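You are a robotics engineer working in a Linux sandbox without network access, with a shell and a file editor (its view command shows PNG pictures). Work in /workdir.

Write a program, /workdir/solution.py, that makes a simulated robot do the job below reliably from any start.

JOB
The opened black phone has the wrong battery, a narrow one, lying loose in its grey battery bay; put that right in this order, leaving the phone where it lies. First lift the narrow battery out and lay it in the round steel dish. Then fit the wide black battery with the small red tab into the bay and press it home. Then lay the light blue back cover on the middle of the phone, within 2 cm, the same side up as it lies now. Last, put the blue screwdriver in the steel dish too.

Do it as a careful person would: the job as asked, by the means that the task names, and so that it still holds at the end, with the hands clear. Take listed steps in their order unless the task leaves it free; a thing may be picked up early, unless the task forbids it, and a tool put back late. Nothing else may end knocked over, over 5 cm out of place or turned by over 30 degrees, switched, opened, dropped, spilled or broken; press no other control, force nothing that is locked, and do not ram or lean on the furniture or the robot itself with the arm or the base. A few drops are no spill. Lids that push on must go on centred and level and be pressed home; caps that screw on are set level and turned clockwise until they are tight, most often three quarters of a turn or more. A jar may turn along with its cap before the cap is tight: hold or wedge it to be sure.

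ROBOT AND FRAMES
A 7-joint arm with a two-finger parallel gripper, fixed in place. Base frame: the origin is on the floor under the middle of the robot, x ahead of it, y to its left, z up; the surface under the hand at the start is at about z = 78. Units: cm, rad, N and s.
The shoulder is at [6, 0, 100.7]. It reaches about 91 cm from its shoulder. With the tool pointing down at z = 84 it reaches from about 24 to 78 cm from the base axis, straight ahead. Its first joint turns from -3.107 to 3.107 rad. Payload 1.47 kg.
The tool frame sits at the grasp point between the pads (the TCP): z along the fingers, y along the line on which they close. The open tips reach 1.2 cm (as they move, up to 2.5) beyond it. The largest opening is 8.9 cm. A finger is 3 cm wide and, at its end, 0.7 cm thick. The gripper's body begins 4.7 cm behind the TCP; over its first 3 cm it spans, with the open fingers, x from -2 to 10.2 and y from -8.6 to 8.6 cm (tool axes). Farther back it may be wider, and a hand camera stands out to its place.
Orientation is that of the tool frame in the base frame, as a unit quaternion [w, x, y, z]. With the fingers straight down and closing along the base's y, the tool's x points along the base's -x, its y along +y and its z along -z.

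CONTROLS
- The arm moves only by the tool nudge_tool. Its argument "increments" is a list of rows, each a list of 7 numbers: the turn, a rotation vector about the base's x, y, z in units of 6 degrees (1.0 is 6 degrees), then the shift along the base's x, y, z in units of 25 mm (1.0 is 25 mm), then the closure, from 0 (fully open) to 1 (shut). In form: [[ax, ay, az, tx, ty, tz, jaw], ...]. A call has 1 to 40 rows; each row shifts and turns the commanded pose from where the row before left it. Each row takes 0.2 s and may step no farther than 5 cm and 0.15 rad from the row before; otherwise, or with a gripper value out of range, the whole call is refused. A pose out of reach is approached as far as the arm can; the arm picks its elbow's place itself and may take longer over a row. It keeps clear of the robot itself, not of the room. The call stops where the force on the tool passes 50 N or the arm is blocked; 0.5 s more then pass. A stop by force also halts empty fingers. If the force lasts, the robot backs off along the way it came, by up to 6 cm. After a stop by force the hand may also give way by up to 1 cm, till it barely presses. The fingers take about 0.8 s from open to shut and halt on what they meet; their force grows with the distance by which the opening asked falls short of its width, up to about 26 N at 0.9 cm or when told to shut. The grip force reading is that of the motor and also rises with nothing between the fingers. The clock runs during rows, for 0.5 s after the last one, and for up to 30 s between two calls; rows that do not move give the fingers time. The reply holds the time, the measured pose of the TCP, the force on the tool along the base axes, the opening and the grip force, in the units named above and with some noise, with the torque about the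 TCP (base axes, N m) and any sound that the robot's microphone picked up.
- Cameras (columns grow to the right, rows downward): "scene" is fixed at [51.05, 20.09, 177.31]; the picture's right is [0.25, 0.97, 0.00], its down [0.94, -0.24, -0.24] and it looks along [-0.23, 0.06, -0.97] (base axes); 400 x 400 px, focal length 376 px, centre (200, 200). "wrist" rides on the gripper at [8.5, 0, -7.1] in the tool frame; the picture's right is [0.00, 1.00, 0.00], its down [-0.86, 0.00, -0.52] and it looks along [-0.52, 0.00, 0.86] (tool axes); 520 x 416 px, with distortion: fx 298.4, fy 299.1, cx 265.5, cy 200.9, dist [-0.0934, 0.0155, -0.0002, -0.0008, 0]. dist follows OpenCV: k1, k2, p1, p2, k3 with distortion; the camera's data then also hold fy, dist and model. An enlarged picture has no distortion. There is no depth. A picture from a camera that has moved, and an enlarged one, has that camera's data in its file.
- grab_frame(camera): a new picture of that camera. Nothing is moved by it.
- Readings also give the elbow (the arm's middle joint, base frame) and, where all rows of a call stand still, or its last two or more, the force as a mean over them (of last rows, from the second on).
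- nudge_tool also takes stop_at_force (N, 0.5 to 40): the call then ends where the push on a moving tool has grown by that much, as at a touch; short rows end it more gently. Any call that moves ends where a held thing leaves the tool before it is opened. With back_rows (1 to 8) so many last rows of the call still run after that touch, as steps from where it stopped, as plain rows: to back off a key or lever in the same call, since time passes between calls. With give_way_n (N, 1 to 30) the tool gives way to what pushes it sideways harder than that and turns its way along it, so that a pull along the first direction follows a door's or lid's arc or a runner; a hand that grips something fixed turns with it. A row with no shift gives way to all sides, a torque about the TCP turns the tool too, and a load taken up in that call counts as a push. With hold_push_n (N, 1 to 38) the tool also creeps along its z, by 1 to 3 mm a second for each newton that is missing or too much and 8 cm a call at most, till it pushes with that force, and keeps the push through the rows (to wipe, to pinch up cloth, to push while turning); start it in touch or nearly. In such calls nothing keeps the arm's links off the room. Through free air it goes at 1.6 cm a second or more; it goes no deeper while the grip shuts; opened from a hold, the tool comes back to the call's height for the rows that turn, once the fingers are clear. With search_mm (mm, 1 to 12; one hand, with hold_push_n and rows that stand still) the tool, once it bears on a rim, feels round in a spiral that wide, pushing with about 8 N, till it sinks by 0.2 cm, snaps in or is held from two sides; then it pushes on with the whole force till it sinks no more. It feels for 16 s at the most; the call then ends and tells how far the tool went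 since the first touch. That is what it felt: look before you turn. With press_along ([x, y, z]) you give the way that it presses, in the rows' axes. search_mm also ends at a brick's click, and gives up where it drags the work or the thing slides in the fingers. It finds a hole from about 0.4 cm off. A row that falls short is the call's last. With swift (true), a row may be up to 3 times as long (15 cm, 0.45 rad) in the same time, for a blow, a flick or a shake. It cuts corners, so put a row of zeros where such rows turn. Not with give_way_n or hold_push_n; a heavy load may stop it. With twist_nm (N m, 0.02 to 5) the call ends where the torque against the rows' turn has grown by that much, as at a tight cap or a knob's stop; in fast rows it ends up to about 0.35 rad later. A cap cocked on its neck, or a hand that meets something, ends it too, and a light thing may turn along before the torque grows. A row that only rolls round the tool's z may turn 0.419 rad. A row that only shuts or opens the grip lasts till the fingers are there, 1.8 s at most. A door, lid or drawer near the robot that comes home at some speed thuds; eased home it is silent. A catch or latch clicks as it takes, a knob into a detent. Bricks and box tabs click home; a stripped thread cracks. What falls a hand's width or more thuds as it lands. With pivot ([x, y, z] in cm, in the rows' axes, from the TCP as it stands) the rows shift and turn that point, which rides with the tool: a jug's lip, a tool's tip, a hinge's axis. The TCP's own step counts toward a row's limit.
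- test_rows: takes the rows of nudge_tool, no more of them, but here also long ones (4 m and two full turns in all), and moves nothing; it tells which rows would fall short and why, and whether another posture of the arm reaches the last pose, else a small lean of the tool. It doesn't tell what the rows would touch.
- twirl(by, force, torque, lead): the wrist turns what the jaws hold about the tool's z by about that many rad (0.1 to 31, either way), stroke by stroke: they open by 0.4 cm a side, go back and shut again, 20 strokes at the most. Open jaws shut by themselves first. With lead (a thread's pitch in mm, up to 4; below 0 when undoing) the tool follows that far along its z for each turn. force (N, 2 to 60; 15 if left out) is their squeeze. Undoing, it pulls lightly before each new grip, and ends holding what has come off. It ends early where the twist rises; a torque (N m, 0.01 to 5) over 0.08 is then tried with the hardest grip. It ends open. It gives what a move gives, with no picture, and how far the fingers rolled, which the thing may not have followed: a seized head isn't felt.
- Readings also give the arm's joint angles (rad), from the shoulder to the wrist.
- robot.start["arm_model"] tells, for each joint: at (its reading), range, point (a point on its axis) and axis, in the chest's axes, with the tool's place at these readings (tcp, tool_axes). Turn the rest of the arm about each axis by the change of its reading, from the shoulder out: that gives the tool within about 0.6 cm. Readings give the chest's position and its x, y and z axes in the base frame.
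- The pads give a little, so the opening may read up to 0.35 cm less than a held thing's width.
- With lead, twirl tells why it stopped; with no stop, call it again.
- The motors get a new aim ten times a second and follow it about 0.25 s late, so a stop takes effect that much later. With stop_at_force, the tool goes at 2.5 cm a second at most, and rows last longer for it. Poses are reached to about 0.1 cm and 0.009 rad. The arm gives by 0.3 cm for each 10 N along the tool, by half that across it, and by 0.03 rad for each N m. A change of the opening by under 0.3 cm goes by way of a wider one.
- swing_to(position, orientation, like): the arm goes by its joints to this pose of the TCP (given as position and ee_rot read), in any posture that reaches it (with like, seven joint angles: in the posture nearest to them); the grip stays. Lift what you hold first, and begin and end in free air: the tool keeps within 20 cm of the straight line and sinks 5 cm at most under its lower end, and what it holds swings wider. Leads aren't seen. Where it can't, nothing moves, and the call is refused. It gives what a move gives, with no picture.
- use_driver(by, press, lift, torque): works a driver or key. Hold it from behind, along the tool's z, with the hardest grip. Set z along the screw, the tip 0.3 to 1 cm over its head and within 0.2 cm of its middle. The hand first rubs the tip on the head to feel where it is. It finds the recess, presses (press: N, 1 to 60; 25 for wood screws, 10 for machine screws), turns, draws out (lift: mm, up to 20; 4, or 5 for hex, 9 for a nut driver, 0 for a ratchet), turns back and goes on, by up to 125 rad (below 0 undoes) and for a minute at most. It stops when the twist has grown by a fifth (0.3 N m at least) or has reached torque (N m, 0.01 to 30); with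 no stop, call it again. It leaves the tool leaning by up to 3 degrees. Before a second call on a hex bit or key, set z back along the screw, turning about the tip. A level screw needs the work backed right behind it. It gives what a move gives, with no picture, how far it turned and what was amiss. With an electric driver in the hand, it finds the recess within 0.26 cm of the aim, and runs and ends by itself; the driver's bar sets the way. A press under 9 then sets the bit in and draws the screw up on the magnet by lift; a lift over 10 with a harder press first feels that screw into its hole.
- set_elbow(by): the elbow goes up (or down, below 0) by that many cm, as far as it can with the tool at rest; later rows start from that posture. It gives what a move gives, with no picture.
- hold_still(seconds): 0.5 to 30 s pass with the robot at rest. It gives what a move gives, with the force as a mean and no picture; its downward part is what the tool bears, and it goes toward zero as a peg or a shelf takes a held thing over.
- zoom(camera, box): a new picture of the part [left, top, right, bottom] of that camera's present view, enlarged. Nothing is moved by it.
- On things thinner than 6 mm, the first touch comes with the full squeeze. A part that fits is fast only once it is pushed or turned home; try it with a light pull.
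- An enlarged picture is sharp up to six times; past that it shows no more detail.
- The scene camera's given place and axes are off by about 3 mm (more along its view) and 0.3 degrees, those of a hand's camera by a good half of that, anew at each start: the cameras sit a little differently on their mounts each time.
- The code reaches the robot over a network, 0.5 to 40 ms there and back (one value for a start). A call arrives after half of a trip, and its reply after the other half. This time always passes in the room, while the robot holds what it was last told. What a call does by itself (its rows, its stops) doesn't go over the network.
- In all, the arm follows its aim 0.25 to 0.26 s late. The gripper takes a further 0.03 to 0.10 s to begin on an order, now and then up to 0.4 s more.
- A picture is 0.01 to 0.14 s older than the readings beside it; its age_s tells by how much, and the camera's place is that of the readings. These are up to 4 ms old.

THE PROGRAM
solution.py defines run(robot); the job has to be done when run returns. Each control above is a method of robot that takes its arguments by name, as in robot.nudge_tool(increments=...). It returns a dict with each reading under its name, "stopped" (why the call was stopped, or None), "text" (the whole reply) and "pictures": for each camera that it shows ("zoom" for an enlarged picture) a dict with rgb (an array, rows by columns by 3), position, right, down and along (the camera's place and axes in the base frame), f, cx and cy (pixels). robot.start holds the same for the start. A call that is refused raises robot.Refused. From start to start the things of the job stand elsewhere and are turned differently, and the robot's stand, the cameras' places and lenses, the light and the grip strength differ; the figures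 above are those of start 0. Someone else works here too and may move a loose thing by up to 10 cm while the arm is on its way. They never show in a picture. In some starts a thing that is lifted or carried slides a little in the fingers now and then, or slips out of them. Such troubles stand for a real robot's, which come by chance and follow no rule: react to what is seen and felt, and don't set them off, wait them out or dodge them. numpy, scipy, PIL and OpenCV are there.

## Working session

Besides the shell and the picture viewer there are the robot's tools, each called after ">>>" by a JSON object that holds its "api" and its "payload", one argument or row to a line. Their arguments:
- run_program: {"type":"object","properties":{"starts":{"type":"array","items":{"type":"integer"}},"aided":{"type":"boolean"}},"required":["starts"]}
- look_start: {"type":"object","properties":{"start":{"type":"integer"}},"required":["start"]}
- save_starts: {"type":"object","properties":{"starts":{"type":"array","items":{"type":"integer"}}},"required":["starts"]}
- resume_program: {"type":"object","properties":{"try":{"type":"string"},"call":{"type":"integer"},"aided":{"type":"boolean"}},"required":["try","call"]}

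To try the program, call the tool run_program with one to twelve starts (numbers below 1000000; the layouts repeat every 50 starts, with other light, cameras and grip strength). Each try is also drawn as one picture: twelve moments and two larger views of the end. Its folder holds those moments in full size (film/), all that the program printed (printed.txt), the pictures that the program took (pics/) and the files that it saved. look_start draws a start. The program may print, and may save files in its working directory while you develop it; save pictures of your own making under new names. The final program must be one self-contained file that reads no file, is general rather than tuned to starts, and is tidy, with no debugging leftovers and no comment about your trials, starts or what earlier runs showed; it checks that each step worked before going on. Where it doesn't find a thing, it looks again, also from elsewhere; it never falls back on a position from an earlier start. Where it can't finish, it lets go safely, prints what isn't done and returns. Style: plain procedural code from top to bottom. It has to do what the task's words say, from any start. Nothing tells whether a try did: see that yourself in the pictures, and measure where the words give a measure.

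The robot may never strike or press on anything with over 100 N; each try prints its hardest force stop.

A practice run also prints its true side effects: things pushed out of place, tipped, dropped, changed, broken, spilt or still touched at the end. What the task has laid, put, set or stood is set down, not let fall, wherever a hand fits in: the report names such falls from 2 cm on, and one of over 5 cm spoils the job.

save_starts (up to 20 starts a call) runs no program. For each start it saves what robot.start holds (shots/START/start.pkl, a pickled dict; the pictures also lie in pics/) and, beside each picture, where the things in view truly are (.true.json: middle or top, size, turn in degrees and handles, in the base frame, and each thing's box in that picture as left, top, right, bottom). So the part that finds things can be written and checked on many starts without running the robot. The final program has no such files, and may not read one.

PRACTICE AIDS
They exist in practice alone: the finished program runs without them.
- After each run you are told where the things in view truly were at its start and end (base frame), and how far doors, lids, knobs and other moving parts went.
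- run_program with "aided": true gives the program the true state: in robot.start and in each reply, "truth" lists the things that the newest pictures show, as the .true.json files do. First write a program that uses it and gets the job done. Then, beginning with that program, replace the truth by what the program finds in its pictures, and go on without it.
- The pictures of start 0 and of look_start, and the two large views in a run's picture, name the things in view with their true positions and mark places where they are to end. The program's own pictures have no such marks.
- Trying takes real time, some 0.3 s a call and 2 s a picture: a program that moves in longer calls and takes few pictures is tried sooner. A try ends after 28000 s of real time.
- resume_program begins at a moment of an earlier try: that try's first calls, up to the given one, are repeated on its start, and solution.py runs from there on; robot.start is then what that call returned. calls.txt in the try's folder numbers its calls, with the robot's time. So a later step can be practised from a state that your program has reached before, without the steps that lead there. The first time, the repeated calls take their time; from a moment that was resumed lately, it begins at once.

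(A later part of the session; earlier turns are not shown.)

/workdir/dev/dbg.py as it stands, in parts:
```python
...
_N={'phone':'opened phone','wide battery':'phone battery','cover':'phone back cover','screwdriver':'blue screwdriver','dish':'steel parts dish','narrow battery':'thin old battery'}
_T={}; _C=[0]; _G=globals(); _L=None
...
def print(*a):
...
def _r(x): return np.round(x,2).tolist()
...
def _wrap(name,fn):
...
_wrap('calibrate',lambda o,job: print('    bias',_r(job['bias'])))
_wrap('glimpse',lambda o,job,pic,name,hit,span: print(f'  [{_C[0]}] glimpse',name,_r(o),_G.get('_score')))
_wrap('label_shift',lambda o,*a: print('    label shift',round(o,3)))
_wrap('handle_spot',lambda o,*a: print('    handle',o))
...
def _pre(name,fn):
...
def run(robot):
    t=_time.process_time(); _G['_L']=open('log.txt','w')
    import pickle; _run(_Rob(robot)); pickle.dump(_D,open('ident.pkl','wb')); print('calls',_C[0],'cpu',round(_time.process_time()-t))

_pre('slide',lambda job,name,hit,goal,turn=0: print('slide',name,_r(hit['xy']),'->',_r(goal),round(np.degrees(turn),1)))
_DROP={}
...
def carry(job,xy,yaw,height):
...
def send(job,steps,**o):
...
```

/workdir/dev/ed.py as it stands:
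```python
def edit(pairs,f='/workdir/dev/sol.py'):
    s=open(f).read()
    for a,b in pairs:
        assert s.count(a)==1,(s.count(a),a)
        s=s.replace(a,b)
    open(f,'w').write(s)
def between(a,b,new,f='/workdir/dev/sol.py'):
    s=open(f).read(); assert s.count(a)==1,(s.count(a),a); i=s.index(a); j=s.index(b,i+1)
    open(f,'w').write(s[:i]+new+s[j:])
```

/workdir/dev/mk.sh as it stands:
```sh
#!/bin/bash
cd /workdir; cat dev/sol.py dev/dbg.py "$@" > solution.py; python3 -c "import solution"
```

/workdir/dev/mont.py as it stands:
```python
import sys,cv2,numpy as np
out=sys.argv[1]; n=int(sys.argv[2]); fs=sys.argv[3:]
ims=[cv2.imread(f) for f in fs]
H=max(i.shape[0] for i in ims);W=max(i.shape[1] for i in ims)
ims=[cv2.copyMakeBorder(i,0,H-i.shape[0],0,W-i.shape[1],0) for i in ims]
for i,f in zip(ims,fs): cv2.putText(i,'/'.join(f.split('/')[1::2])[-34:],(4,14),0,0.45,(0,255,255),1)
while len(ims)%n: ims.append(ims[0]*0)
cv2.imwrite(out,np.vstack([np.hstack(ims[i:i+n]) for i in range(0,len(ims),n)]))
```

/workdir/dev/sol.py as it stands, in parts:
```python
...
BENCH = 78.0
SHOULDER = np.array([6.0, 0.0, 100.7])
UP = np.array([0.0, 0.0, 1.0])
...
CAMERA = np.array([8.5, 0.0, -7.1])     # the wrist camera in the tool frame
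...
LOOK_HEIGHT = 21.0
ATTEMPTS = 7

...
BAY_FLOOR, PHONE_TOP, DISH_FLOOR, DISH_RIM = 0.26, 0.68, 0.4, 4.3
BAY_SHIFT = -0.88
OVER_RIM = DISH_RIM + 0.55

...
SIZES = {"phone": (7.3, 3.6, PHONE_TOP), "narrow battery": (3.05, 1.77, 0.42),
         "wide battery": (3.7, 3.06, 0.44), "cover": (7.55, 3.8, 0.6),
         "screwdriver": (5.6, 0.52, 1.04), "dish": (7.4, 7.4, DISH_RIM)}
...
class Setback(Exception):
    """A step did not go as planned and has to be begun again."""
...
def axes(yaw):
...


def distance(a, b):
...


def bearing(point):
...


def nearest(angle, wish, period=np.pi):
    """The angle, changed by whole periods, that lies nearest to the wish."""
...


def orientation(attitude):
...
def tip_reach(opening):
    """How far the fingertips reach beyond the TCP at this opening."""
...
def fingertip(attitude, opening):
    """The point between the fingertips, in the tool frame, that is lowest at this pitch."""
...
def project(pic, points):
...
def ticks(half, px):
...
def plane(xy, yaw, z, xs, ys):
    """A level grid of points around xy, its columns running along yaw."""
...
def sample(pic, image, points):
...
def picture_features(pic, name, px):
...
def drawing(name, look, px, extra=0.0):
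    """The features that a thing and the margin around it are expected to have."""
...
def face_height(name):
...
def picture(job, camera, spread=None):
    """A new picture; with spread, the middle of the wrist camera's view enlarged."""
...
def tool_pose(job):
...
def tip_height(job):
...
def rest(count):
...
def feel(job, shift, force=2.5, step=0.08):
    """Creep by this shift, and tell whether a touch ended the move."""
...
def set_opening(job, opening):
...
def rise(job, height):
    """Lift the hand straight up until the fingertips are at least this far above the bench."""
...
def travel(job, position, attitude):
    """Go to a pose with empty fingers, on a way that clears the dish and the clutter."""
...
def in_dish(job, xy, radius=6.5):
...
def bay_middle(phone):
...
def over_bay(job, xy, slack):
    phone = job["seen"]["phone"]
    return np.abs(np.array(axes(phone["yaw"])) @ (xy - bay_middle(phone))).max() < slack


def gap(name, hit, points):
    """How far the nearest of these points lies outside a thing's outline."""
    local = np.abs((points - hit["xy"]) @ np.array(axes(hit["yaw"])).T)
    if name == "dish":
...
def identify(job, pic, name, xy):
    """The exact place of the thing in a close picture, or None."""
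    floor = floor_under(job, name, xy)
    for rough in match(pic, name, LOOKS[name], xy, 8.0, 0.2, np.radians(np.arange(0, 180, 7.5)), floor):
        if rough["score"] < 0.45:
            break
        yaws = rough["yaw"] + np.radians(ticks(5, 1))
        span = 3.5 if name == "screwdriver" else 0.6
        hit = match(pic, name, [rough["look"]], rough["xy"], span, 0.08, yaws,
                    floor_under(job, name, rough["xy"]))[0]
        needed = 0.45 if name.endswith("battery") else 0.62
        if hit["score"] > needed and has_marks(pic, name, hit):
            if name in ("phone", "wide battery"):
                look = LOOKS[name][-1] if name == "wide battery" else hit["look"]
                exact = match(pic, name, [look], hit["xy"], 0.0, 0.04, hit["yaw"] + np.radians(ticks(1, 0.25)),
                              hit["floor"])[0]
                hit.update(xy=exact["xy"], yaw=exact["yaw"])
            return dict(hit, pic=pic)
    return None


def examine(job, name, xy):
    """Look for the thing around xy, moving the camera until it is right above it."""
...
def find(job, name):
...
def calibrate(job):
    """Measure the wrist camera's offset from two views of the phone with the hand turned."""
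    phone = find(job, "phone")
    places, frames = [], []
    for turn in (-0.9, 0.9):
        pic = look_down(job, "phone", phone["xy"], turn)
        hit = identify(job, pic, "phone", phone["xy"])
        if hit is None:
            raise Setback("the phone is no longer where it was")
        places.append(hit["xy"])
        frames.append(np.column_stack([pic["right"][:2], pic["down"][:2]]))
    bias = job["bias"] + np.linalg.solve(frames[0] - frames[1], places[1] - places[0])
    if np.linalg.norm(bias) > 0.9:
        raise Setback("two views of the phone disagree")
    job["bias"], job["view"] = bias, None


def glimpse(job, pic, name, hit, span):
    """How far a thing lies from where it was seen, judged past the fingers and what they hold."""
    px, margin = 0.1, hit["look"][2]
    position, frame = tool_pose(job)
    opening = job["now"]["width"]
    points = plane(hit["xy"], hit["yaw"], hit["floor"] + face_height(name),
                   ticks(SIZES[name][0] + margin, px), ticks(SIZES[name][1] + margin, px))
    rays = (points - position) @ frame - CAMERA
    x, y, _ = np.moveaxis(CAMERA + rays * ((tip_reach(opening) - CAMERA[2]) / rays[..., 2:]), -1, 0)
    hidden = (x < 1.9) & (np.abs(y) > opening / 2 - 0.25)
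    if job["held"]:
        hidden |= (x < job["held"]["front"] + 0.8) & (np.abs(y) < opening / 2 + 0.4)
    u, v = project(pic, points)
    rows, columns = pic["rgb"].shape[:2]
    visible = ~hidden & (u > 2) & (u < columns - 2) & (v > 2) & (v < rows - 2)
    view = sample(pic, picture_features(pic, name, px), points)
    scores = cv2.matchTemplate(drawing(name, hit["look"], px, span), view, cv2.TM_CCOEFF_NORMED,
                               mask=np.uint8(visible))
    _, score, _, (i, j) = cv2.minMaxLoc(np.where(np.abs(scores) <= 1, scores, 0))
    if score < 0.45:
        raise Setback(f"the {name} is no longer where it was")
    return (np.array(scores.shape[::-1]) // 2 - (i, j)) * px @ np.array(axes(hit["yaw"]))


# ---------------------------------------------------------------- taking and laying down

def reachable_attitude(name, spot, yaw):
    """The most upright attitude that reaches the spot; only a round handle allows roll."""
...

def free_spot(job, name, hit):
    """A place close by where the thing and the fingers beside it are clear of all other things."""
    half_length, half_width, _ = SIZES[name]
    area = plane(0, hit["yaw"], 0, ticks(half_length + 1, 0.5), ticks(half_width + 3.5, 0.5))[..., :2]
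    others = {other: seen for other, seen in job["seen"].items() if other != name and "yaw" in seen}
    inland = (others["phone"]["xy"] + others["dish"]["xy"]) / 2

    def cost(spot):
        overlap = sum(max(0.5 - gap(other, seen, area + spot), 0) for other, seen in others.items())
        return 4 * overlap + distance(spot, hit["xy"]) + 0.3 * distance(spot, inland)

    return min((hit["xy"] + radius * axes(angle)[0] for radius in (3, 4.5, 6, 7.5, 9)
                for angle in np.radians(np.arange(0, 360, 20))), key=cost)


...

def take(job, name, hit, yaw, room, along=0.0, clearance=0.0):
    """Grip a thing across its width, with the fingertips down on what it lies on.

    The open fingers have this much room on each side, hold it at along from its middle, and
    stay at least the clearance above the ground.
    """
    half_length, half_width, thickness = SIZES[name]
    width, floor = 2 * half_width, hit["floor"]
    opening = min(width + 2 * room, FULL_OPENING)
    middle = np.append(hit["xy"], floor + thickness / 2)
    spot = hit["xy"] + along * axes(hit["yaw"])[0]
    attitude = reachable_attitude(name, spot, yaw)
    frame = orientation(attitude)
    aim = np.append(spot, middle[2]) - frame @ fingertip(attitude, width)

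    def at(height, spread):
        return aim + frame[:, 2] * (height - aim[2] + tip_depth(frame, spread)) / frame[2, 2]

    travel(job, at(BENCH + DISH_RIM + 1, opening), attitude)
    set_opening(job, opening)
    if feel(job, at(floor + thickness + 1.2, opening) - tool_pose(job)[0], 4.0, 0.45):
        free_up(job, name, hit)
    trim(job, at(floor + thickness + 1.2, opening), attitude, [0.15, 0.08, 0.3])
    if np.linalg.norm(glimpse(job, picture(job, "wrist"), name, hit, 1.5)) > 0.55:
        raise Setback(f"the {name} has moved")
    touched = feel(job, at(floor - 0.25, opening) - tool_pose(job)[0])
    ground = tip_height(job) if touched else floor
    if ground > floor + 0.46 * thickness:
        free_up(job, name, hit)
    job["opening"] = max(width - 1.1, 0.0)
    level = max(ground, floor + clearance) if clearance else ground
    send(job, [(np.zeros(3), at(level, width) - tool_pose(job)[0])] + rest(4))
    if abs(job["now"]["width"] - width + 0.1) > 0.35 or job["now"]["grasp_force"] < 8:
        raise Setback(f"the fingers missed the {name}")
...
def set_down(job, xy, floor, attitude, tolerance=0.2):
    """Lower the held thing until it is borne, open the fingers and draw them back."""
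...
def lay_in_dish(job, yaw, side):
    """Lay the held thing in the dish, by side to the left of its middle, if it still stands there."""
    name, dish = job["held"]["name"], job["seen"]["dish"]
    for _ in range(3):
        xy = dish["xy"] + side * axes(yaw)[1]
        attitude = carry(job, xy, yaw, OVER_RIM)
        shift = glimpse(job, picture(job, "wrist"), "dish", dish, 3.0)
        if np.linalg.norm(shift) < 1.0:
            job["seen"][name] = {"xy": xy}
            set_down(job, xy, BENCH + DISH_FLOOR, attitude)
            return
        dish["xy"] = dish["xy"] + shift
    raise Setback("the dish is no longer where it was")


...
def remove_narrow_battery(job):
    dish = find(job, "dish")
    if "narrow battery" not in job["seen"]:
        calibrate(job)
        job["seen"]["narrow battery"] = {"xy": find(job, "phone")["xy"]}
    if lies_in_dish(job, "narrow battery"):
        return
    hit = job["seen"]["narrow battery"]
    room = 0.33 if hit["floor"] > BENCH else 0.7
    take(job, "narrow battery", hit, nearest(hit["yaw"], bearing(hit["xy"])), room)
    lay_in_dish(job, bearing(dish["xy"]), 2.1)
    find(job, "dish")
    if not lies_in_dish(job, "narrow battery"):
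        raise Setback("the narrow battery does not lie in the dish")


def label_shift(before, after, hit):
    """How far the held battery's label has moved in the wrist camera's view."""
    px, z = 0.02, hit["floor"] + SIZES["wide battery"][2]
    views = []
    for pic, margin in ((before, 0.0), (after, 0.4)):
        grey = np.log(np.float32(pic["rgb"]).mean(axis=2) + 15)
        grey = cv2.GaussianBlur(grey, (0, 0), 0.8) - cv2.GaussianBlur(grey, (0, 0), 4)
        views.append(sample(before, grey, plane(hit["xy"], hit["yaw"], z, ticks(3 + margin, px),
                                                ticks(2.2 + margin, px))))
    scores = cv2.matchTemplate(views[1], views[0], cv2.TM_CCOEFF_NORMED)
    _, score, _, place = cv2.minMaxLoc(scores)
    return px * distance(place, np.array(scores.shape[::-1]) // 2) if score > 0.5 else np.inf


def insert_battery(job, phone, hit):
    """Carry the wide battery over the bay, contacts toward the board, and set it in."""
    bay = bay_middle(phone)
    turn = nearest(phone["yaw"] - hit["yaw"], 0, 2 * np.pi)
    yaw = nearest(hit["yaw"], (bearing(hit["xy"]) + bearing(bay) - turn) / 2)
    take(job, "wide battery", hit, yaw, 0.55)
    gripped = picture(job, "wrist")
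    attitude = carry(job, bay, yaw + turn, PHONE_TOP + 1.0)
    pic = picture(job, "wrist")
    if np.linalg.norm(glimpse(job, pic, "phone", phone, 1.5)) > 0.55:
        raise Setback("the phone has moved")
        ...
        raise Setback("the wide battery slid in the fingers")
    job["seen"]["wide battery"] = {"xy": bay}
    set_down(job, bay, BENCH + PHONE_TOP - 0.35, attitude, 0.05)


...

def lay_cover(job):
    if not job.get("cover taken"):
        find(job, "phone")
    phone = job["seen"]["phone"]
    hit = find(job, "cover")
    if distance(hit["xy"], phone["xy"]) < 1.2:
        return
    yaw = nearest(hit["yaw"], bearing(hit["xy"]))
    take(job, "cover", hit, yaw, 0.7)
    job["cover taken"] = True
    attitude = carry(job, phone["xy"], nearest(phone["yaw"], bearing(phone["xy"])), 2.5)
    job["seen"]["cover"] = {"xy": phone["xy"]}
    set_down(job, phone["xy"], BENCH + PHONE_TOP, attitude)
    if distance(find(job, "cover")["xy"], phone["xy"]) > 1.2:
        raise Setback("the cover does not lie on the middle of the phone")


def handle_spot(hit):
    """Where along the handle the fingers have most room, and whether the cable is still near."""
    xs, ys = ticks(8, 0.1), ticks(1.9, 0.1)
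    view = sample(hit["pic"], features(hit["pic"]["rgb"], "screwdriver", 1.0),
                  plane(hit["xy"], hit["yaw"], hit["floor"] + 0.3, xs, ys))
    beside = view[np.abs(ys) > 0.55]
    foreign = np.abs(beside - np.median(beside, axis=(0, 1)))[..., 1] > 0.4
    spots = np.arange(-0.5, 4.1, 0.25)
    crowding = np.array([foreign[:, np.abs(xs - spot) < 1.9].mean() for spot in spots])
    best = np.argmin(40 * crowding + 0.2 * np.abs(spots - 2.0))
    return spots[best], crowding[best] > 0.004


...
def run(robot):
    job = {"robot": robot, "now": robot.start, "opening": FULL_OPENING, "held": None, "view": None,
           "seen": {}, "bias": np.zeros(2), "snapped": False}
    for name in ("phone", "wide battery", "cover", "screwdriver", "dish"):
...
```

>>> {"api": "run_program", "payload": {
  "starts": [3],
  "aided": true
}}

```text
start 3: the program ran to its end; ended at 487 s after 228 calls; force stops 0; side effects: none; picture: runs/013_start3/film.png
truly, at the start (base frame, cm): thin old battery middle [53.0, 15.0, 78.5], turned -90.0 degrees; steel parts dish middle [45.1, -25.2, 80.1], turned 56.0 degrees; opened phone middle [53.0, 15.0, 78.4], turned -90.0 degrees; phone back cover middle [48.6, 52.8, 78.3], turned -90.0 degrees; blue screwdriver middle [66.6, -7.7, 78.5], turned -67.0 degrees; phone battery middle [47.0, 2.0, 78.2], turned -90.0 degrees; board cover middle [58.1, 15.0, 78.6], turned -90.0 degrees; charging cable middle [68.6, 10.6, 78.2]
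truly, at the end (base frame, cm): thin old battery middle [46.5, -23.4, 78.6], turned -122.0 degrees; steel parts dish middle [45.1, -25.2, 80.1], turned 56.0 degrees; opened phone middle [53.0, 15.3, 78.4], turned -90.0 degrees; phone back cover middle [48.6, 52.8, 78.3], turned -90.0 degrees; blue screwdriver middle [66.6, -7.7, 78.5], turned -67.0 degrees; phone battery middle [50.4, 10.4, 78.7], turned -90.0 degrees; phone power button middle [54.2, 11.6, 78.4], slid to -0.0 (shut 0.0, open 0.1); phone screw middle [56.6, 12.1, 78.6], turned -90.0 degrees; board cover middle [58.1, 15.2, 78.6], turned -90.0 degrees; phone screw middle [59.6, 12.1, 78.6], turned -90.0 degrees; phone screw middle [56.6, 18.3, 78.6], turned -90.0 degrees; phone screw middle [58.2, 18.3, 78.6], turned -90.0 degrees; charging cable middle [68.6, 10.6, 78.2]; rubber band middle [82.0, 0.4, 80.4], turned -62.0 degrees; rubber band middle [82.6, 1.6, 80.2], turned -90.0 degrees; label backing strip middle [83.5, 10.3, 78.0]
truly, parts that move: phone power button slides from 0 (shut) to 1 (open) mm: -0 at the start, -0 to -0 on the way, -0 at the end
[19] Setback: TEST DROP narrow battery at 2.5 of 39.0
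[34] Setback: the fingers missed the narrow battery
[48] slide narrow battery [52.42, 13.86] -> [52.13, 15.04] 0.2
[55] Setback: there was no room for the fingers round the narrow battery
[70] Setback: TEST DROP narrow battery at 5.0 of 38.3
[83] slide narrow battery [51.79, 10.82] -> [56.29, 3.02] 0.0
[91] Setback: there was no room for the fingers round the narrow battery
[105] Setback: TEST DROP narrow battery at 12.0 of 28.9
[145] Setback: TEST DROP wide battery at 8.2 of 14.2
[159] slide wide battery [49.23, 7.78] -> [48.71, 4.83] 0.0
[166] Setback: there was no room for the fingers round the wide battery
[181] Setback: TEST DROP wide battery at 8.9 of 10.9
[192] Setback: the wide battery is no longer where it was
[203] Setback: the wide battery is no longer where it was
[214] Setback: the wide battery is no longer where it was
[225] Setback: the wide battery has moved
[227] Not done: wide battery pressed home; cover onto the phone; screwdriver into the dish
[228] calls 228 cpu 111
```

```bash
cd /workdir; L=runs/013_start3/log.txt; grep '^>' $L | grep -v "identify dish" | cut -c1-150 | sed 's/stopped in row//; s/the force on the tool changed by as much as was ask//' | sed -n '8,100p'; grep -A3 -B1 '^5[2-4] ' $L | cut -c1-150; ls runs/013_start3/pics | grep png | tr '\n' ' '
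```

```text
>   [16] stop  24:  [] [53.13, 14.96, 80.66] 4.18 [-0.7, 0.3, 0.8]
>   [17] took narrow battery tip -0.0 3.52 27.2 [-0.01, 0.0, 2.27] [0.0, 0.0, 0.0]
> Setback: TEST DROP narrow battery at 2.5 of 39.0
>   [25] identify narrow battery 0.81 2 [52.53, 13.54] ([-0.07, 0.04], 0.0) 78.68
>   [27] identify narrow battery 0.81 2 [52.54, 13.46] ([-0.06, -0.04], 1.0) 78.68
>   [32] glimpse narrow battery [0.2, 0.11] 0.7
>   [33] stop  24:  [] [52.59, 13.48, 80.94] 4.2 [-0.1, -0.5, 0.3]
> Setback: the fingers missed the narrow battery
>   [42] identify narrow battery 0.82 2 [52.42, 13.86] ([-0.08, -0.04], 1.0) 78.26
>   [47] glimpse narrow battery [0.0, 0.0] 0.81
>   [48] stop  19:  [] [52.43, 13.87, 81.03] 4.19 [0.1, 0.6, 0.5]
> slide narrow battery [52.42, 13.86] -> [52.13, 15.04] 0.2
>   [53] stop  18:  [] [52.48, 13.85, 81.19] 2.0 [-0.8, -0.1, 0.5]
> Setback: there was no room for the fingers round the narrow battery
>   [62] identify narrow battery 0.81 2 [52.41, 14.56] ([0.01, -0.04], 0.0) 78.26
>   [66] glimpse narrow battery [-0.1, 0.0] 0.78
>   [67] stop  23:  [] [52.51, 14.65, 80.66] 4.17 [0.6, 0.1, 0.3]
>   [68] took narrow battery tip -0.02 3.55 27.8 [0.06, 0.0, 2.26] [0.0, 0.0, 0.0]
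> Setback: TEST DROP narrow battery at 5.0 of 38.3
>   [76] identify narrow battery 0.75 2 [51.77, 10.93] ([-0.03, 0.13], -0.5) 78.0
>   [78] identify narrow battery 0.77 2 [51.79, 10.82] ([-0.01, 0.02], -0.5) 78.0
>   [82] glimpse narrow battery [-0.2, -0.02] 0.46
>   [83] stop  20:  [] [51.78, 10.88, 80.56] 4.9 [0.7, 0.0, 0.4]
> slide narrow battery [51.79, 10.82] -> [56.29, 3.02] 0.0
>   [88] stop  12:  [] [51.69, 10.78, 81.58] 1.99 [0.8, 0.4, 0.1]
> Setback: there was no room for the fingers round the narrow battery
>   [97] identify narrow battery 0.88 0 [55.74, 4.16] ([-0.06, 0.06], -0.5) 78.0
>   [101] glimpse narrow battery [0.0, 0.0] 0.73
>   [102] stop  23:  [] [55.81, 4.23, 80.3] 5.0 [0.2, 1.2, -0.1]
>   [103] took narrow battery tip -0.02 3.58 27.7 [-0.03, -0.0, 2.26] [4.5, 0.0, 0.0]
> Setback: TEST DROP narrow battery at 12.0 of 28.9
>   [111] identify narrow battery 0.89 0 [51.79, -5.96] ([-0.01, 0.14], 0.0) 78.0
>   [113] identify narrow battery 0.87 0 [51.77, -6.04] ([-0.03, 0.06], 0.0) 78.0
>   [117] glimpse narrow battery [0.0, 0.0] 0.79
>   [118] stop  22:  [] [51.62, -6.08, 80.31] 4.89 [1.2, -0.1, -0.8]
>   [119] took narrow battery tip 0.03 3.51 28.1 [-0.0, -0.0, 2.32] [-13.0, 0.0, 0.0]
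>   [122] glimpse dish [0.1, -0.3] 0.92
>   [125] stop  13:  [] [46.39, -23.3, 80.87] 3.51 [-0.4, 0.4, -0.2]
>   [125] let go narrow battery [46.39, -23.3] under 78.34 tip 78.38 ([46.5, -23.4, 78.6], 0)
>   [131] identify narrow battery 0.81 2 [46.51, -23.29] ([0.01, 0.11], -1.0) 78.4
> Done: narrow battery into the dish
>   [133] identify phone 0.79 1 [53.01, 15.24] ([0.01, -0.06], -0.2) 78.0
>   [135] identify wide battery 0.9 0 [46.95, 2.01] ([-0.05, 0.01], 0.2) 78.0
>   [140] glimpse wide battery [0.0, 0.0] 0.74
>   [141] stop  21:  [] [46.85, 1.89, 79.83] 7.28 [0.6, -0.4, 0.9]
>   [142] took wide battery tip 0.01 6.12 28.3 [-0.03, -0.0, 1.89] [0.25, 0.0, 0.0]
> Setback: TEST DROP wide battery at 8.2 of 14.2
>   [149] identify phone 0.75 1 [53.01, 15.24] ([0.01, -0.06], -0.2) 78.0
>   [151] identify wide battery 0.8 0 [49.19, 7.7] ([-0.01, -0.1], 0.2) 78.0
>   [153] identify wide battery 0.83 0 [49.23, 7.78] ([0.03, -0.02], 0.2) 78.0
>   [158] glimpse wide battery [-0.0, 0.1] 0.68
>   [159] stop  14:  [] [49.27, 7.8, 80.53] 7.26 [-0.5, 0.5, -0.1]
> slide wide battery [49.23, 7.78] -> [48.71, 4.83] 0.0
>   [164] stop  18:  [] [49.17, 7.83, 80.92] 2.04 [-0.4, -0.7, 0.9]
> Setback: there was no room for the fingers round the wide battery
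>   [170] identify phone 0.78 1 [53.01, 15.24] ([0.01, -0.06], -0.2) 78.0
>   [172] identify wide battery 0.89 0 [48.75, 4.87] ([0.05, -0.03], 0.2) 78.0
>   [176] glimpse wide battery [-0.1, 0.1] 0.74
>   [177] stop  23:  [] [48.81, 4.88, 79.84] 7.17 [-1.1, 0.4, 1.1]
>   [178] took wide battery tip 0.02 6.11 28.2 [-0.05, -0.0, 1.9] [0.25, 0.0, 0.0]
> Setback: TEST DROP wide battery at 8.9 of 10.9
>   [185] identify phone 0.63 1 [52.93, 15.24] ([-0.07, -0.06], 0.0) 78.0
>   [185] identify wide battery 0.78 1 [50.27, 10.21] ([-0.13, -0.19], 1.0) 78.0
>   [187] identify wide battery 0.77 1 [50.39, 10.41] ([-0.01, 0.01], -0.2) 78.0
> Setback: the wide battery is no longer where it was
>   [196] identify phone 0.63 1 [52.93, 15.24] ([-0.07, -0.06], -0.2) 78.0
>   [198] identify wide battery 0.77 1 [50.35, 10.41] ([-0.05, 0.01], -0.2) 78.0
> Setback: the wide battery is no longer where it was
>   [207] identify phone 0.63 1 [52.93, 15.24] ([-0.07, -0.06], -0.2) 78.0
>   [209] identify wide battery 0.77 1 [50.35, 10.41] ([-0.05, 0.01], -0.2) 78.0
> Setback: the wide battery is no longer where it was
>   [218] identify phone 0.63 1 [52.93, 15.24] ([-0.07, -0.06], -0.2) 78.0
>   [220] identify wide battery 0.75 1 [50.35, 10.45] ([-0.05, 0.05], -0.2) 78.0
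>   [225] glimpse wide battery [-1.0, 0.1] 0.46
> Setback: the wide battery has moved
> Not done: wide battery pressed home; cover onto the phone; screwdriver into the dish
> calls 228 cpu 111
51 nudge n3 d[0.0, 0.0, 0.0] jaw0.77 -> [52.42, 13.88, 86.56] w2.0 g0.0 f[-0.4, 0.1, 0.3] t[0.01, -0.01, 0.02] 
52 nudge n11 d[-0.0, -0.02, -4.14] jaw0.77 -> [52.48, 13.87, 82.32] w1.96 g0.0 f[0.3, -0.1, -0.1] t[0.01, -0.02, 0.02] 
53 nudge n28 d[0.0, 0.0, -2.2] jaw0.77 -> [52.48, 13.85, 81.19] w2.0 g0.0 f[-0.8, -0.1, 0.5] t[-0.03, 0.02, -0.03] stopped in row 18: the force on the
>   [53] stop stopped in row 18: the force on the tool changed by as much as was ask [] [52.48, 13.85, 81.19] 2.0 [-0.8, -0.1, 0.5]
54 nudge n11 d[-0.28, 1.17, 0.0] jaw0.77 -> [52.2, 15.02, 81.2] w2.0 g0.8 f[-0.2, -1.0, 2.1] t[-0.11, -0.03, -0.04] 
55 nudge n3 d[0.0, 0.0, 2.34] jaw0.77 -> [52.27, 15.09, 83.23] w1.98 g0.1 f[0.1, -0.1, -0.1] t[0.04, 0.0, 0.02] 
> Setback: there was no room for the fingers round the narrow battery
56 nudge n3 d[0.0, 0.0, 0.0] jaw0.69 -> [52.27, 15.09, 83.23] w2.79 g0.1 f[0.6, 0.3, 0.2] t[-0.01, -0.03, 0.0] 
000_scene.png 000_wrist.png 004_zoom.png 007_zoom.png 010_zoom.png 013_zoom.png 016_zoom.png 021_wrist.png 031_zoom.png 034_zoom.png 036_zoom.png 042_wrist.png 052_zoom.png 055_zoom.png 061_wrist.png 077_zoom.png 079_zoom.png 084_wrist.png 094_zoom.png 096_zoom.png 098_zoom.png 103_wrist.png 118_zoom.png 121_zoom.png 125_wrist.png 134_zoom.png 136_zoom.png 139_zoom.png 143_wrist.png 149_wrist.png 157_zoom.png 159_zoom.png 161_zoom.png 163_zoom.png 169_wrist.png 172_wrist.png 179_zoom.png 181_zoom.png 183_zoom.png 189_wrist.png 202_zoom.png 204_zoom.png 209_wrist.png 212_wrist.png 218_zoom.png 221_zoom.png 226_wrist.png 230_zoom.png 232_zoom.png 238_wrist.png 242_zoom.png 244_zoom.png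 250_wrist.png 254_zoom.png 256_zoom.png 261_wrist.png 
```

```bash
cd /workdir; python3 - <<'E'
import sys; sys.path.insert(0,'dev')
from ed import *
between("def free_spot(","def take(job",'''def crowding(job, name, hit, spot, room):
    """How deep the thing, were it at this spot, and the fingers beside it reach into other things."""
    half_length, half_width, _ = SIZES[name]
    body = plane(spot, hit["yaw"], 0, ticks(half_length, 0.2), ticks(half_width, 0.2))[..., :2]
    total = 0.0
    for other, seen in job["seen"].items():
        if other != name and "yaw" in seen:
            reach = half_width + room + (2.8 if other == "dish" else 0.9)
            fingers = plane(spot, hit["yaw"], 0, ticks(2.0, 0.2), ticks(reach, 0.2))[..., :2]
            total += max(-gap(other, seen, body), -gap(other, seen, fingers), 0)
    return total


def slide(job, name, hit, goal, turn=0.0):
    """Press lightly on a thing with the fingertips and slide it to the goal."""
    spot, opening = hit["xy"], 2.0
    if name == "screwdriver":
        spot, opening = spot + 2.0 * axes(hit["yaw"])[0], 0.6
    attitude = reachable_attitude(name, spot, nearest(hit["yaw"], bearing(spot)))
    if in_dish(job, spot, 13.0):
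        inward = job["seen"]["dish"]["xy"] - spot
        yaw = nearest(hit["yaw"], np.arctan2(inward[1], inward[0]))
        attitude, opening = (yaw, *(0.6 * np.array(axes(yaw)) @ inward / np.linalg.norm(inward))), 0.6
    frame = orientation(attitude)
    contact = np.append(spot, hit["floor"] + SIZES[name][2]) - frame @ fingertip(attitude, opening)
    back = frame[:, 2] / frame[2, 2]
    travel(job, contact + (DISH_RIM + 2) * back, attitude)
    set_opening(job, opening)
    if not feel(job, contact + 1.8 * back - tool_pose(job)[0], 4.0, 0.4):
        feel(job, -2.8 * back)
    if not 0.25 < tip_height(job) - BENCH < 2.5:
        raise Setback(f"the {name} is not under the fingers")
    way = np.append(goal - hit["xy"], 0.0)
    count = int(max(np.linalg.norm(way) / 0.25, abs(turn) / 0.03)) + 3
    job["seen"][name] = {"xy": goal}
    send(job, rest(2) + [(turn / count * UP, way / count)] * count + rest(2),
         hold_push_n=3.0, press_along=[0, 0, -1])
    rise(job, 3.0)


def free_up(job, name, hit):
    """Slide a thing that the fingers cannot get round to a place close by where they can."""
    phone = job["seen"]["phone"]
    inland = (phone["xy"] + job["seen"]["dish"]["xy"]) / 2
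    if name == "narrow battery" and over_bay(job, hit["xy"], 2.8):
        slide(job, name, hit, bay_middle(phone), nearest(phone["yaw"] - hit["yaw"], 0))
    else:
        spots = [hit["xy"] + radius * axes(angle)[0] for radius in (3, 4.5, 6, 7.5, 9)
                 for angle in np.radians(np.arange(0, 360, 20))]
        slide(job, name, hit, min(spots, key=lambda spot: 6 * crowding(job, name, hit, spot, 2.0)
                                  + distance(spot, hit["xy"]) + 0.3 * distance(spot, inland)))
    raise Setback(f"there was no room for the fingers round the {name}")


def has_room(job, name, hit, room):
    """Whether the open fingers fit on both sides of the thing."""
    if name == "narrow battery" and over_bay(job, hit["xy"], 1.3):
        phone = job["seen"]["phone"]
        sides = np.array([-1, 1]) * (SIZES[name][1] + room + 0.7)
        corners = plane(hit["xy"], hit["yaw"], 0, np.array([-1.5, 1.5]), sides)[..., :2]
        return np.abs((corners - phone["xy"]) @ axes(phone["yaw"])[1]).max() < BAY_HALF_WIDTH - 0.05
    if name == "screwdriver":
        return not in_dish(job, hit["xy"] + 2.0 * axes(hit["yaw"])[0], 10.5)
    return crowding(job, name, hit, hit["xy"], room) == 0


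''')
edit([("BAY_SHIFT = -0.88\n","BAY_SHIFT, BAY_HALF_WIDTH = -0.88, 3.2\n"),
("ATTEMPTS = 7","ATTEMPTS = 10"),
('''    half_length, half_width, thickness = SIZES[name]
    width, floor =''','''    if not has_room(job, name, hit, room):
        free_up(job, name, hit)
    half_length, half_width, thickness = SIZES[name]
    width, floor ='''),
('''        needed = 0.45 if name.endswith("battery") else 0.62
        if hit["score"] > needed and''','''        if hit["score"] > (0.5 if distance(hit["xy"], xy) < 1.0 else 0.62) and'''),
('''    room = 0.33 if hit["floor"] > BENCH else 0.7
    take(job, "narrow battery", hit, nearest(hit["yaw"], bearing(hit["xy"])), room)''',
'''    take(job, "narrow battery", hit, nearest(hit["yaw"], bearing(hit["xy"])), 0.36)'''),
('''    phone = find(job, "phone")
    bay = bay_middle(phone)
    hit = find(job, "wide battery")
''','''    phone = find(job, "phone")
    bay = bay_middle(phone)
    hit = find(job, "wide battery")
'''),
("    crowding = np.array([foreign","    clutter = np.array([foreign"),("40 * crowding + 0.2","40 * clutter + 0.2"),("crowding[best] > 0.004","clutter[best] > 0.004"),
])
between("def lay_cover(","def handle_spot(",'''def lay_cover(job):
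    phone = job["seen"]["phone"]
    phone = examine(job, "phone", phone["xy"]) or phone
    hit = find(job, "cover")
    if gap("phone", phone, hit["xy"]) > -0.5:
        if has_room(job, "cover", hit, 0.64) and "pic" in phone:
            phone = find(job, "phone")
        take(job, "cover", hit, nearest(hit["yaw"], bearing(hit["xy"])), 0.64)
        yaw = nearest(phone["yaw"], bearing(phone["xy"]))
        side = np.sign(axes(yaw)[1] @ (hit["xy"] - phone["xy"]))
        carry(job, phone["xy"] + 9.0 * side * axes(yaw)[1], yaw, 2.2)
        if np.linalg.norm(glimpse(job, picture(job, "wrist"), "phone", phone, 1.5)) > 0.8:
            raise Setback("the phone has moved")
        attitude = carry(job, phone["xy"], yaw, 2.2)
        job["seen"]["cover"] = {"xy": phone["xy"]}
        set_down(job, phone["xy"], BENCH + PHONE_TOP, attitude)
        hit = find(job, "cover")
    turn = nearest(phone["yaw"] - hit["yaw"], 0)
    if distance(hit["xy"], phone["xy"]) > 1.0 or abs(turn) > 0.2:
        slide(job, "cover", hit, phone["xy"], turn)
        raise Setback("the cover did not lie on the middle of the phone")


''')
edit([('''    phone = job["seen"]["phone"]
    phone = examine(job, "phone", phone["xy"]) or phone
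    hit = find(job, "cover")
    if gap("phone", phone, hit["xy"]) > -0.5:
        if has_room(job, "cover", hit, 0.64) and "pic" in phone:
            phone = find(job, "phone")
''','''    phone = job["seen"]["phone"]
    if "cover" not in job["seen"] or distance(job["seen"]["cover"]["xy"], phone["xy"]) > 9.5:
        phone = find(job, "phone")
    hit = find(job, "cover")
    if gap("phone", phone, hit["xy"]) > -0.5:
''')])
s=open('dev/dbg.py').read()
s=s.replace("_pre('slide'","""_wrap('has_room',lambda o,job,name,*a: o or print('  no room',name))
_pre('slide'""")
open('dev/dbg.py','w').write(s)
E
cat > dev/x_drop.py <<'E'
_DROP.update({'narrow battery':[1.5,-7.0],'wide battery':[-6.0,-1.5],'cover':[],'screwdriver':[-12.0,-8.0]})
E
dev/mk.sh dev/x_drop.py
cat > dev/lg.sh <<'E'
#!/bin/bash
grep '^>' /workdir/runs/$1/log.txt | grep -v "identify dish" | sed 's/stopped in row//; s/the force on the tool changed by as much as was ask//; s/ battery//g; s/^> *//' | cut -c1-140
E
chmod +x dev/lg.sh
```

```text
(no output)
```

>>> {"api": "run_program", "payload": {
  "starts": [3,5],
  "aided": true
}}

```text
start 3: the program ran to its end; ended at 899 s after 361 calls; force stops 0; side effects: none; picture: runs/014_start3/film.png
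truly, at the start (base frame, cm): thin old battery middle [53.0, 15.0, 78.5], turned -90.0 degrees; steel parts dish middle [45.1, -25.2, 80.1], turned 56.0 degrees; opened phone middle [53.0, 15.0, 78.4], turned -90.0 degrees; phone back cover middle [48.6, 52.8, 78.3], turned -90.0 degrees; blue screwdriver middle [66.6, -7.7, 78.5], turned -67.0 degrees; phone battery middle [47.0, 2.0, 78.2], turned -90.0 degrees; board cover middle [58.1, 15.0, 78.6], turned -90.0 degrees; charging cable middle [68.6, 10.6, 78.2]
truly, at the end (base frame, cm): thin old battery middle [46.4, -23.4, 78.6], turned -123.0 degrees; steel parts dish middle [45.1, -25.2, 80.1], turned 56.0 degrees; opened phone middle [53.1, 15.0, 78.4], turned -90.0 degrees; phone back cover middle [48.4, 53.4, 78.3], turned -90.0 degrees; blue screwdriver middle [66.6, -7.7, 78.5], turned -67.0 degrees; phone battery middle [52.2, 15.0, 78.5], turned -90.0 degrees; board cover middle [58.2, 15.0, 78.6], turned -90.0 degrees
truly, parts that move: phone power button slides from 0 (shut) to 1 (open) mm: -0 at the start, -0 to -0 on the way, -0 at the end
[19] Setback: TEST DROP narrow battery at 1.5 of 38.9
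[27] slide narrow battery [52.84, 14.57] -> [52.13, 15.04] -0.8
[33] Setback: there was no room for the fingers round the narrow battery
[47] Setback: TEST DROP narrow battery at 31.7 of 38.7
[55] slide narrow battery [47.63, -14.52] -> [48.41, -10.08] 0.0
[61] Setback: there was no room for the fingers round the narrow battery
[101] Setback: TEST DROP wide battery at 8.2 of 14.2
[118] Setback: TEST DROP wide battery at 7.9 of 9.4
[124] slide wide battery [50.7, 11.97] -> [49.4, 4.58] 0.0
[130] Setback: there was no room for the fingers round the wide battery
[171] Setback: the phone is no longer where it was
[191] Setback: the phone is no longer where it was
[211] Setback: the phone is no longer where it was
[231] Setback: the phone is no longer where it was
[251] Setback: the phone is no longer where it was
[271] Setback: the phone is no longer where it was
[290] Setback: the phone is no longer where it was
[311] Setback: the phone is no longer where it was
[332] Setback: the phone is no longer where it was
[353] Setback: the phone is no longer where it was
[360] Not done: cover onto the phone; screwdriver into the dish
[361] calls 361 cpu 211

start 5: the program ran to its end; ended at 898 s after 379 calls; force stops 0; side effects: none; picture: runs/014_start5/film.png
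truly, at the start (base frame, cm): thin old battery middle [33.9, 48.1, 78.5], turned -45.0 degrees; steel parts dish middle [60.4, 19.1, 80.1], turned -57.0 degrees; opened phone middle [33.9, 48.1, 78.4], turned -45.0 degrees; phone back cover middle [10.4, 62.5, 78.3], turned -45.0 degrees; blue screwdriver middle [26.8, 54.3, 78.5], turned 1.0 degrees; board cover middle [37.5, 51.7, 78.6], turned -45.0 degrees; phone battery middle [38.9, 34.7, 78.2], turned -45.0 degrees; charging cable middle [48.0, 56.1, 78.2]
truly, at the end (base frame, cm): thin old battery middle [59.8, 21.1, 78.6], turned -71.0 degrees; steel parts dish middle [60.4, 19.1, 80.1], turned -57.0 degrees; opened phone middle [33.9, 48.1, 78.4], turned -45.0 degrees; phone back cover middle [10.6, 62.1, 78.3], turned -46.0 degrees; blue screwdriver middle [26.8, 54.3, 78.5], turned 1.0 degrees; phone battery middle [33.3, 47.5, 78.5], turned -45.0 degrees; tape scrap middle [27.5, 85.5, 78.8], turned -63.0 degrees; fine tweezers middle [26.1, 85.8, 78.2], turned 102.0 degrees; board cover middle [37.5, 51.7, 78.6], turned -45.0 degrees; flex cable middle [27.3, 85.7, 78.6], turned -63.0 degrees; shield can middle [30.7, 86.0, 78.4], turned -71.0 degrees; cleaning brush middle [26.3, 88.1, 79.3], turned -72.0 degrees; flex cable middle [31.9, 86.5, 78.7], turned -81.0 degrees; flex cable middle [32.0, 88.7, 78.5], turned -64.0 degrees; charging cable middle [48.0, 56.1, 78.2]; brass wool ball middle [36.2, 91.5, 78.7], turned -45.0 degrees
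truly, parts that move: phone power button slides from 0 (shut) to 1 (open) mm: -0 at the start, -0 to -0 on the way, -0 at the end
[19] Setback: TEST DROP narrow battery at 1.5 of 37.3
[27] slide narrow battery [34.41, 47.4] -> [33.35, 47.43] -0.2
[33] Setback: there was no room for the fingers round the narrow battery
[39] slide narrow battery [33.89, 47.29] -> [33.35, 47.43] -0.2
[45] Setback: there was no room for the fingers round the narrow battery
[60] Setback: TEST DROP narrow battery at 30.2 of 37.2
[68] slide narrow battery [53.76, 26.91] -> [50.31, 29.8] 0.0
[74] Setback: there was no room for the fingers round the narrow battery
[112] Setback: TEST DROP wide battery at 7.9 of 13.9
[129] Setback: TEST DROP wide battery at 7.4 of 8.9
[135] slide wide battery [34.83, 43.88] -> [39.42, 40.02] 0.0
[141] Setback: there was no room for the fingers round the wide battery
[186] Setback: the phone is no longer where it was
[206] Setback: the phone is no longer where it was
[226] Setback: the phone is no longer where it was
[246] Setback: the phone is no longer where it was
[267] Setback: the phone is no longer where it was
[287] Setback: the phone is no longer where it was
[307] Setback: the phone is no longer where it was
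[328] Setback: the phone is no longer where it was
[349] Setback: the phone is no longer where it was
[371] Setback: the phone is no longer where it was
[378] Not done: cover onto the phone; screwdriver into the dish
[379] calls 379 cpu 216
```

```bash
cd /workdir; dev/lg.sh 014_start3 | sed -n '7,14p;40,75p'; ls runs/014_start3/pics | grep wrist.png | tr '\n' ' '; python3 dev/mont.py t.png 2 $(ls runs/014_start3/pics/*wrist.png | tail -1) $(ls runs/014_start5/pics/*wrist.png | tail -1)
```

```text
[15] glimpse narrow [0.0, 0.0] 0.79
[16] stop  23:  [] [52.86, 14.99, 80.65] 4.34 [-0.5, 0.3, 1.0]
[17] took narrow tip -0.01 3.53 27.9 [-0.09, -0.0, 2.28] [0.0, 0.0, 0.0]
Setback: TEST DROP narrow at 1.5 of 38.9
[25] identify narrow 0.8 2 [52.76, 14.65] ([-0.04, 0.05], 0.0) 78.26
[27] identify narrow 0.81 2 [52.84, 14.57] ([0.04, -0.03], 1.0) 78.26
no room narrow
slide narrow [52.84, 14.57] -> [52.13, 15.04] -0.8
[97] stop  21:  [] [47.15, 2.09, 79.81] 7.21 [-0.3, 0.0, 0.5]
[98] took wide tip 0.03 6.13 27.8 [0.02, -0.0, 1.9] [0.25, 0.0, 0.0]
Setback: TEST DROP wide at 8.2 of 14.2
[105] identify phone 0.78 1 [53.01, 15.04] ([-0.09, -0.06], 0.0) 78.0
[107] identify wide 0.72 0 [48.42, 6.25] ([0.02, -0.05], 0.0) 78.0
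[109] identify wide 0.9 0 [48.42, 6.33] ([0.02, 0.03], -0.2) 78.0
[113] glimpse wide [0.0, 0.0] 0.73
[114] stop  23:  [] [48.39, 6.38, 79.83] 7.2 [-0.3, -0.8, 0.6]
[115] took wide tip 0.01 6.13 28.0 [0.02, -0.0, 1.88] [0.75, 0.0, 0.0]
Setback: TEST DROP wide at 7.9 of 9.4
[122] identify phone 0.59 1 [53.01, 15.04] ([-0.09, -0.06], 0.0) 78.0
[122] identify wide 0.82 1 [50.66, 11.89] ([-0.04, -0.01], 0.2) 78.68
[124] identify wide 0.81 1 [50.7, 11.97] ([-0.0, 0.07], 0.2) 78.68
no room wide
slide wide [50.7, 11.97] -> [49.4, 4.58] 0.0
[128] stop  23:  [] [50.72, 11.93, 81.67] 2.01 [0.3, 0.5, 0.2]
Setback: there was no room for the fingers round the wide
[134] identify phone 0.78 1 [53.01, 15.04] ([-0.09, 0.04], 0.0) 78.0
[136] identify wide 0.9 0 [49.56, 5.94] ([-0.04, 0.04], 0.0) 78.0
[140] glimpse wide [-0.1, 0.0] 0.75
[141] stop  23:  [] [49.53, 5.93, 79.83] 7.2 [0.4, -0.4, 1.2]
[142] took wide tip 0.01 6.09 28.2 [-0.05, 0.0, 1.89] [0.0, 0.0, 0.0]
[146] glimpse phone [0.2, 0.0] 0.62
label shift 0.0
[150] stop  10:  [] [52.31, 15.04, 80.77] 6.09 [-0.4, -0.7, 0.6]
[150] let go wide [52.25, 15.04] under 78.66 tip 78.68 ([52.3, 15.0, 78.9], 0)
[154] identify wide 0.81 1 [52.25, 15.04] ([-0.05, 0.04], -0.2) 78.68
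[158] stop  20:  ['heard: snap'] [52.15, 15.0, 81.22] 2.57 [-0.4, -0.7, 0.6]
[161] identify wide 0.81 1 [52.21, 15.08] ([0.01, 0.08], -0.2) 78.68
Done: wide pressed home
[161] identify phone 0.73 2 [53.09, 15.04] ([-0.01, 0.04], 0.0) 78.0
[163] identify cover 0.92 0 [48.65, 52.8] ([0.05, -0.0], 0.0) 78.0
[166] glimpse cover [0.0, 0.0] 0.8
[167] stop  24:  [] [48.75, 52.8, 79.22] 8.87 [1.0, -0.9, -0.2]
[168] took cover tip -0.01 7.53 27.1 [0.04, 0.0, 1.42] [0.0, 0.0, 0.0]
Setback: the phone is no longer where it was
000_wrist.png 021_wrist.png 057_wrist.png 094_wrist.png 100_wrist.png 120_wrist.png 124_wrist.png 140_wrist.png 143_wrist.png 170_wrist.png 173_wrist.png 176_wrist.png 199_wrist.png 204_wrist.png 221_wrist.png 226_wrist.png 242_wrist.png 248_wrist.png 264_wrist.png 269_wrist.png 285_wrist.png 291_wrist.png 307_wrist.png 312_wrist.png 327_wrist.png 332_wrist.png 349_wrist.png 354_wrist.png 371_wrist.png 377_wrist.png 393_wrist.png 399_wrist.png 
```

View /workdir/t.png

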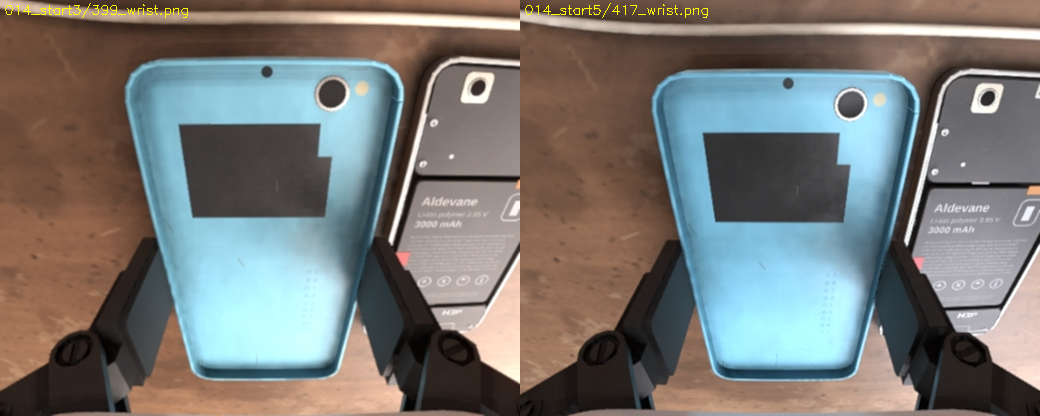

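```bash
cd /workdir; python3 - <<'E'
import sys; sys.path.insert(0,'dev')
from ed import *
between("def glimpse(","# ---------------------------------------------------------------- taking",'''def glimpse(job, name, hit, span):
    """How far a thing lies from where it was seen, judged past the fingers and what they hold.

    A thing that a close look has found again at the very place in doubt counts as unmoved.
    """
    if distance(job["doubted"].get(name, SHOULDER[:2]), hit["xy"]) < 0.3:
        return np.zeros(2)
    pic, px = picture(job, "wrist"), 0.1
    position, frame = tool_pose(job)
    opening = job["now"]["width"]
    points, around = (plane(hit["xy"], hit["yaw"], hit["floor"] + face_height(name),
                            ticks(SIZES[name][0] + margin, px), ticks(SIZES[name][1] + margin, px))
                      for margin in (1.0, 1.0 + span))
    rays = (points - position) @ frame - CAMERA
    x, y, _ = np.moveaxis(CAMERA + rays * ((tip_reach(opening) - CAMERA[2]) / rays[..., 2:]), -1, 0)
    hidden = (x < 1.9) & (np.abs(y) > opening / 2 - 0.25)
    if job["held"]:
        hidden |= (x < job["held"]["front"] + 0.8) & (np.abs(y) < opening / 2 + 0.5)
    u, v = project(pic, points)
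    rows, columns = pic["rgb"].shape[:2]
    visible = ~hidden & (u > 2) & (u < columns - 2) & (v > 2) & (v < rows - 2)
    view = sample(pic, picture_features(pic, name, 2 * px), points)
    if name == "dish":
        expected = drawing(name, hit["look"], px, span)
    else:
        expected = sample(hit["pic"], picture_features(hit["pic"], name, 2 * px), around)
    scores = cv2.matchTemplate(expected, view, cv2.TM_CCOEFF_NORMED, mask=np.uint8(visible))
    _, score, _, (i, j) = cv2.minMaxLoc(np.where(np.abs(scores) <= 1, scores, 0))
    shift = (np.array(scores.shape[::-1]) // 2 - (i, j)) * px @ np.array(axes(hit["yaw"]))
    if score < 0.5 or (name != "dish" and np.linalg.norm(shift) > 0.6):
        job["doubted"][name] = hit["xy"]
        raise Setback(f"the {name} seems to have moved")
    return shift


''')
between("def label_shift(","def insert_battery(","")
between("    gripped = picture(job","    job[\"seen\"][\"wide battery\"] = {\"xy\": bay}",'''    attitude = carry(job, bay, yaw + turn, PHONE_TOP + 1.0)
    glimpse(job, "phone", phone, 1.5)
''')
edit([('''    if np.linalg.norm(glimpse(job, picture(job, "wrist"), name, hit, 1.5)) > 0.55:
        raise Setback(f"the {name} has moved")
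''','''    glimpse(job, name, hit, 1.5)
'''),
('''glimpse(job, picture(job, "wrist"), "dish", dish, 3.0)''','''glimpse(job, "dish", dish, 3.0)'''),
('''        if np.linalg.norm(glimpse(job, picture(job, "wrist"), "phone", phone, 1.5)) > 0.8:
            raise Setback("the phone has moved")
''','''        glimpse(job, "phone", phone, 1.5)
'''),
('''"seen": {}, "bias"''','''"seen": {}, "doubted": {}, "bias"'''),
("hold_push_n=3.0","hold_push_n=5.0"),
])
s=open('dev/dbg.py').read()
s='\n'.join(l for l in s.split('\n') if not l.startswith("_wrap('label_shift'") and not l.startswith("_wrap('glimpse'"))
s+='''
_GL=[]; _gl=glimpse; _pic=picture
def picture(job,*a):
    p=_pic(job,*a); _G['_last']=p; return p
def glimpse(job,name,hit,span):
    o=None
    try:
        o=_gl(job,name,hit,span); return o
    finally:
        print(f'  [{_C[0]}] glimpse',name,None if o is None else _r(o),_G.get('_score'))
        _GL.append(dict(pic=_last,name=name,hit=dict(hit),span=span,held=job['held'],now={k:job['now'][k] for k in ('position','ee_rot','width')},truth=_T.get(_N[name])))
'''
s=s.replace("pickle.dump(_D,open('ident.pkl','wb'));","pickle.dump(_D,open('ident.pkl','wb')); pickle.dump(_GL,open('glimpse.pkl','wb'));")
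open('dev/dbg.py','w').write(s)
E
cat > dev/x_drop.py <<'E'
_DROP.update({'narrow battery':[1.0],'wide battery':[-0.7],'cover':[],'screwdriver':[-12.0,-8.0]})
E
dev/mk.sh dev/x_drop.py; df -h /workdir | tail -1
```

```text
/dev/vda        252G  1.9G   80G   3% /
```

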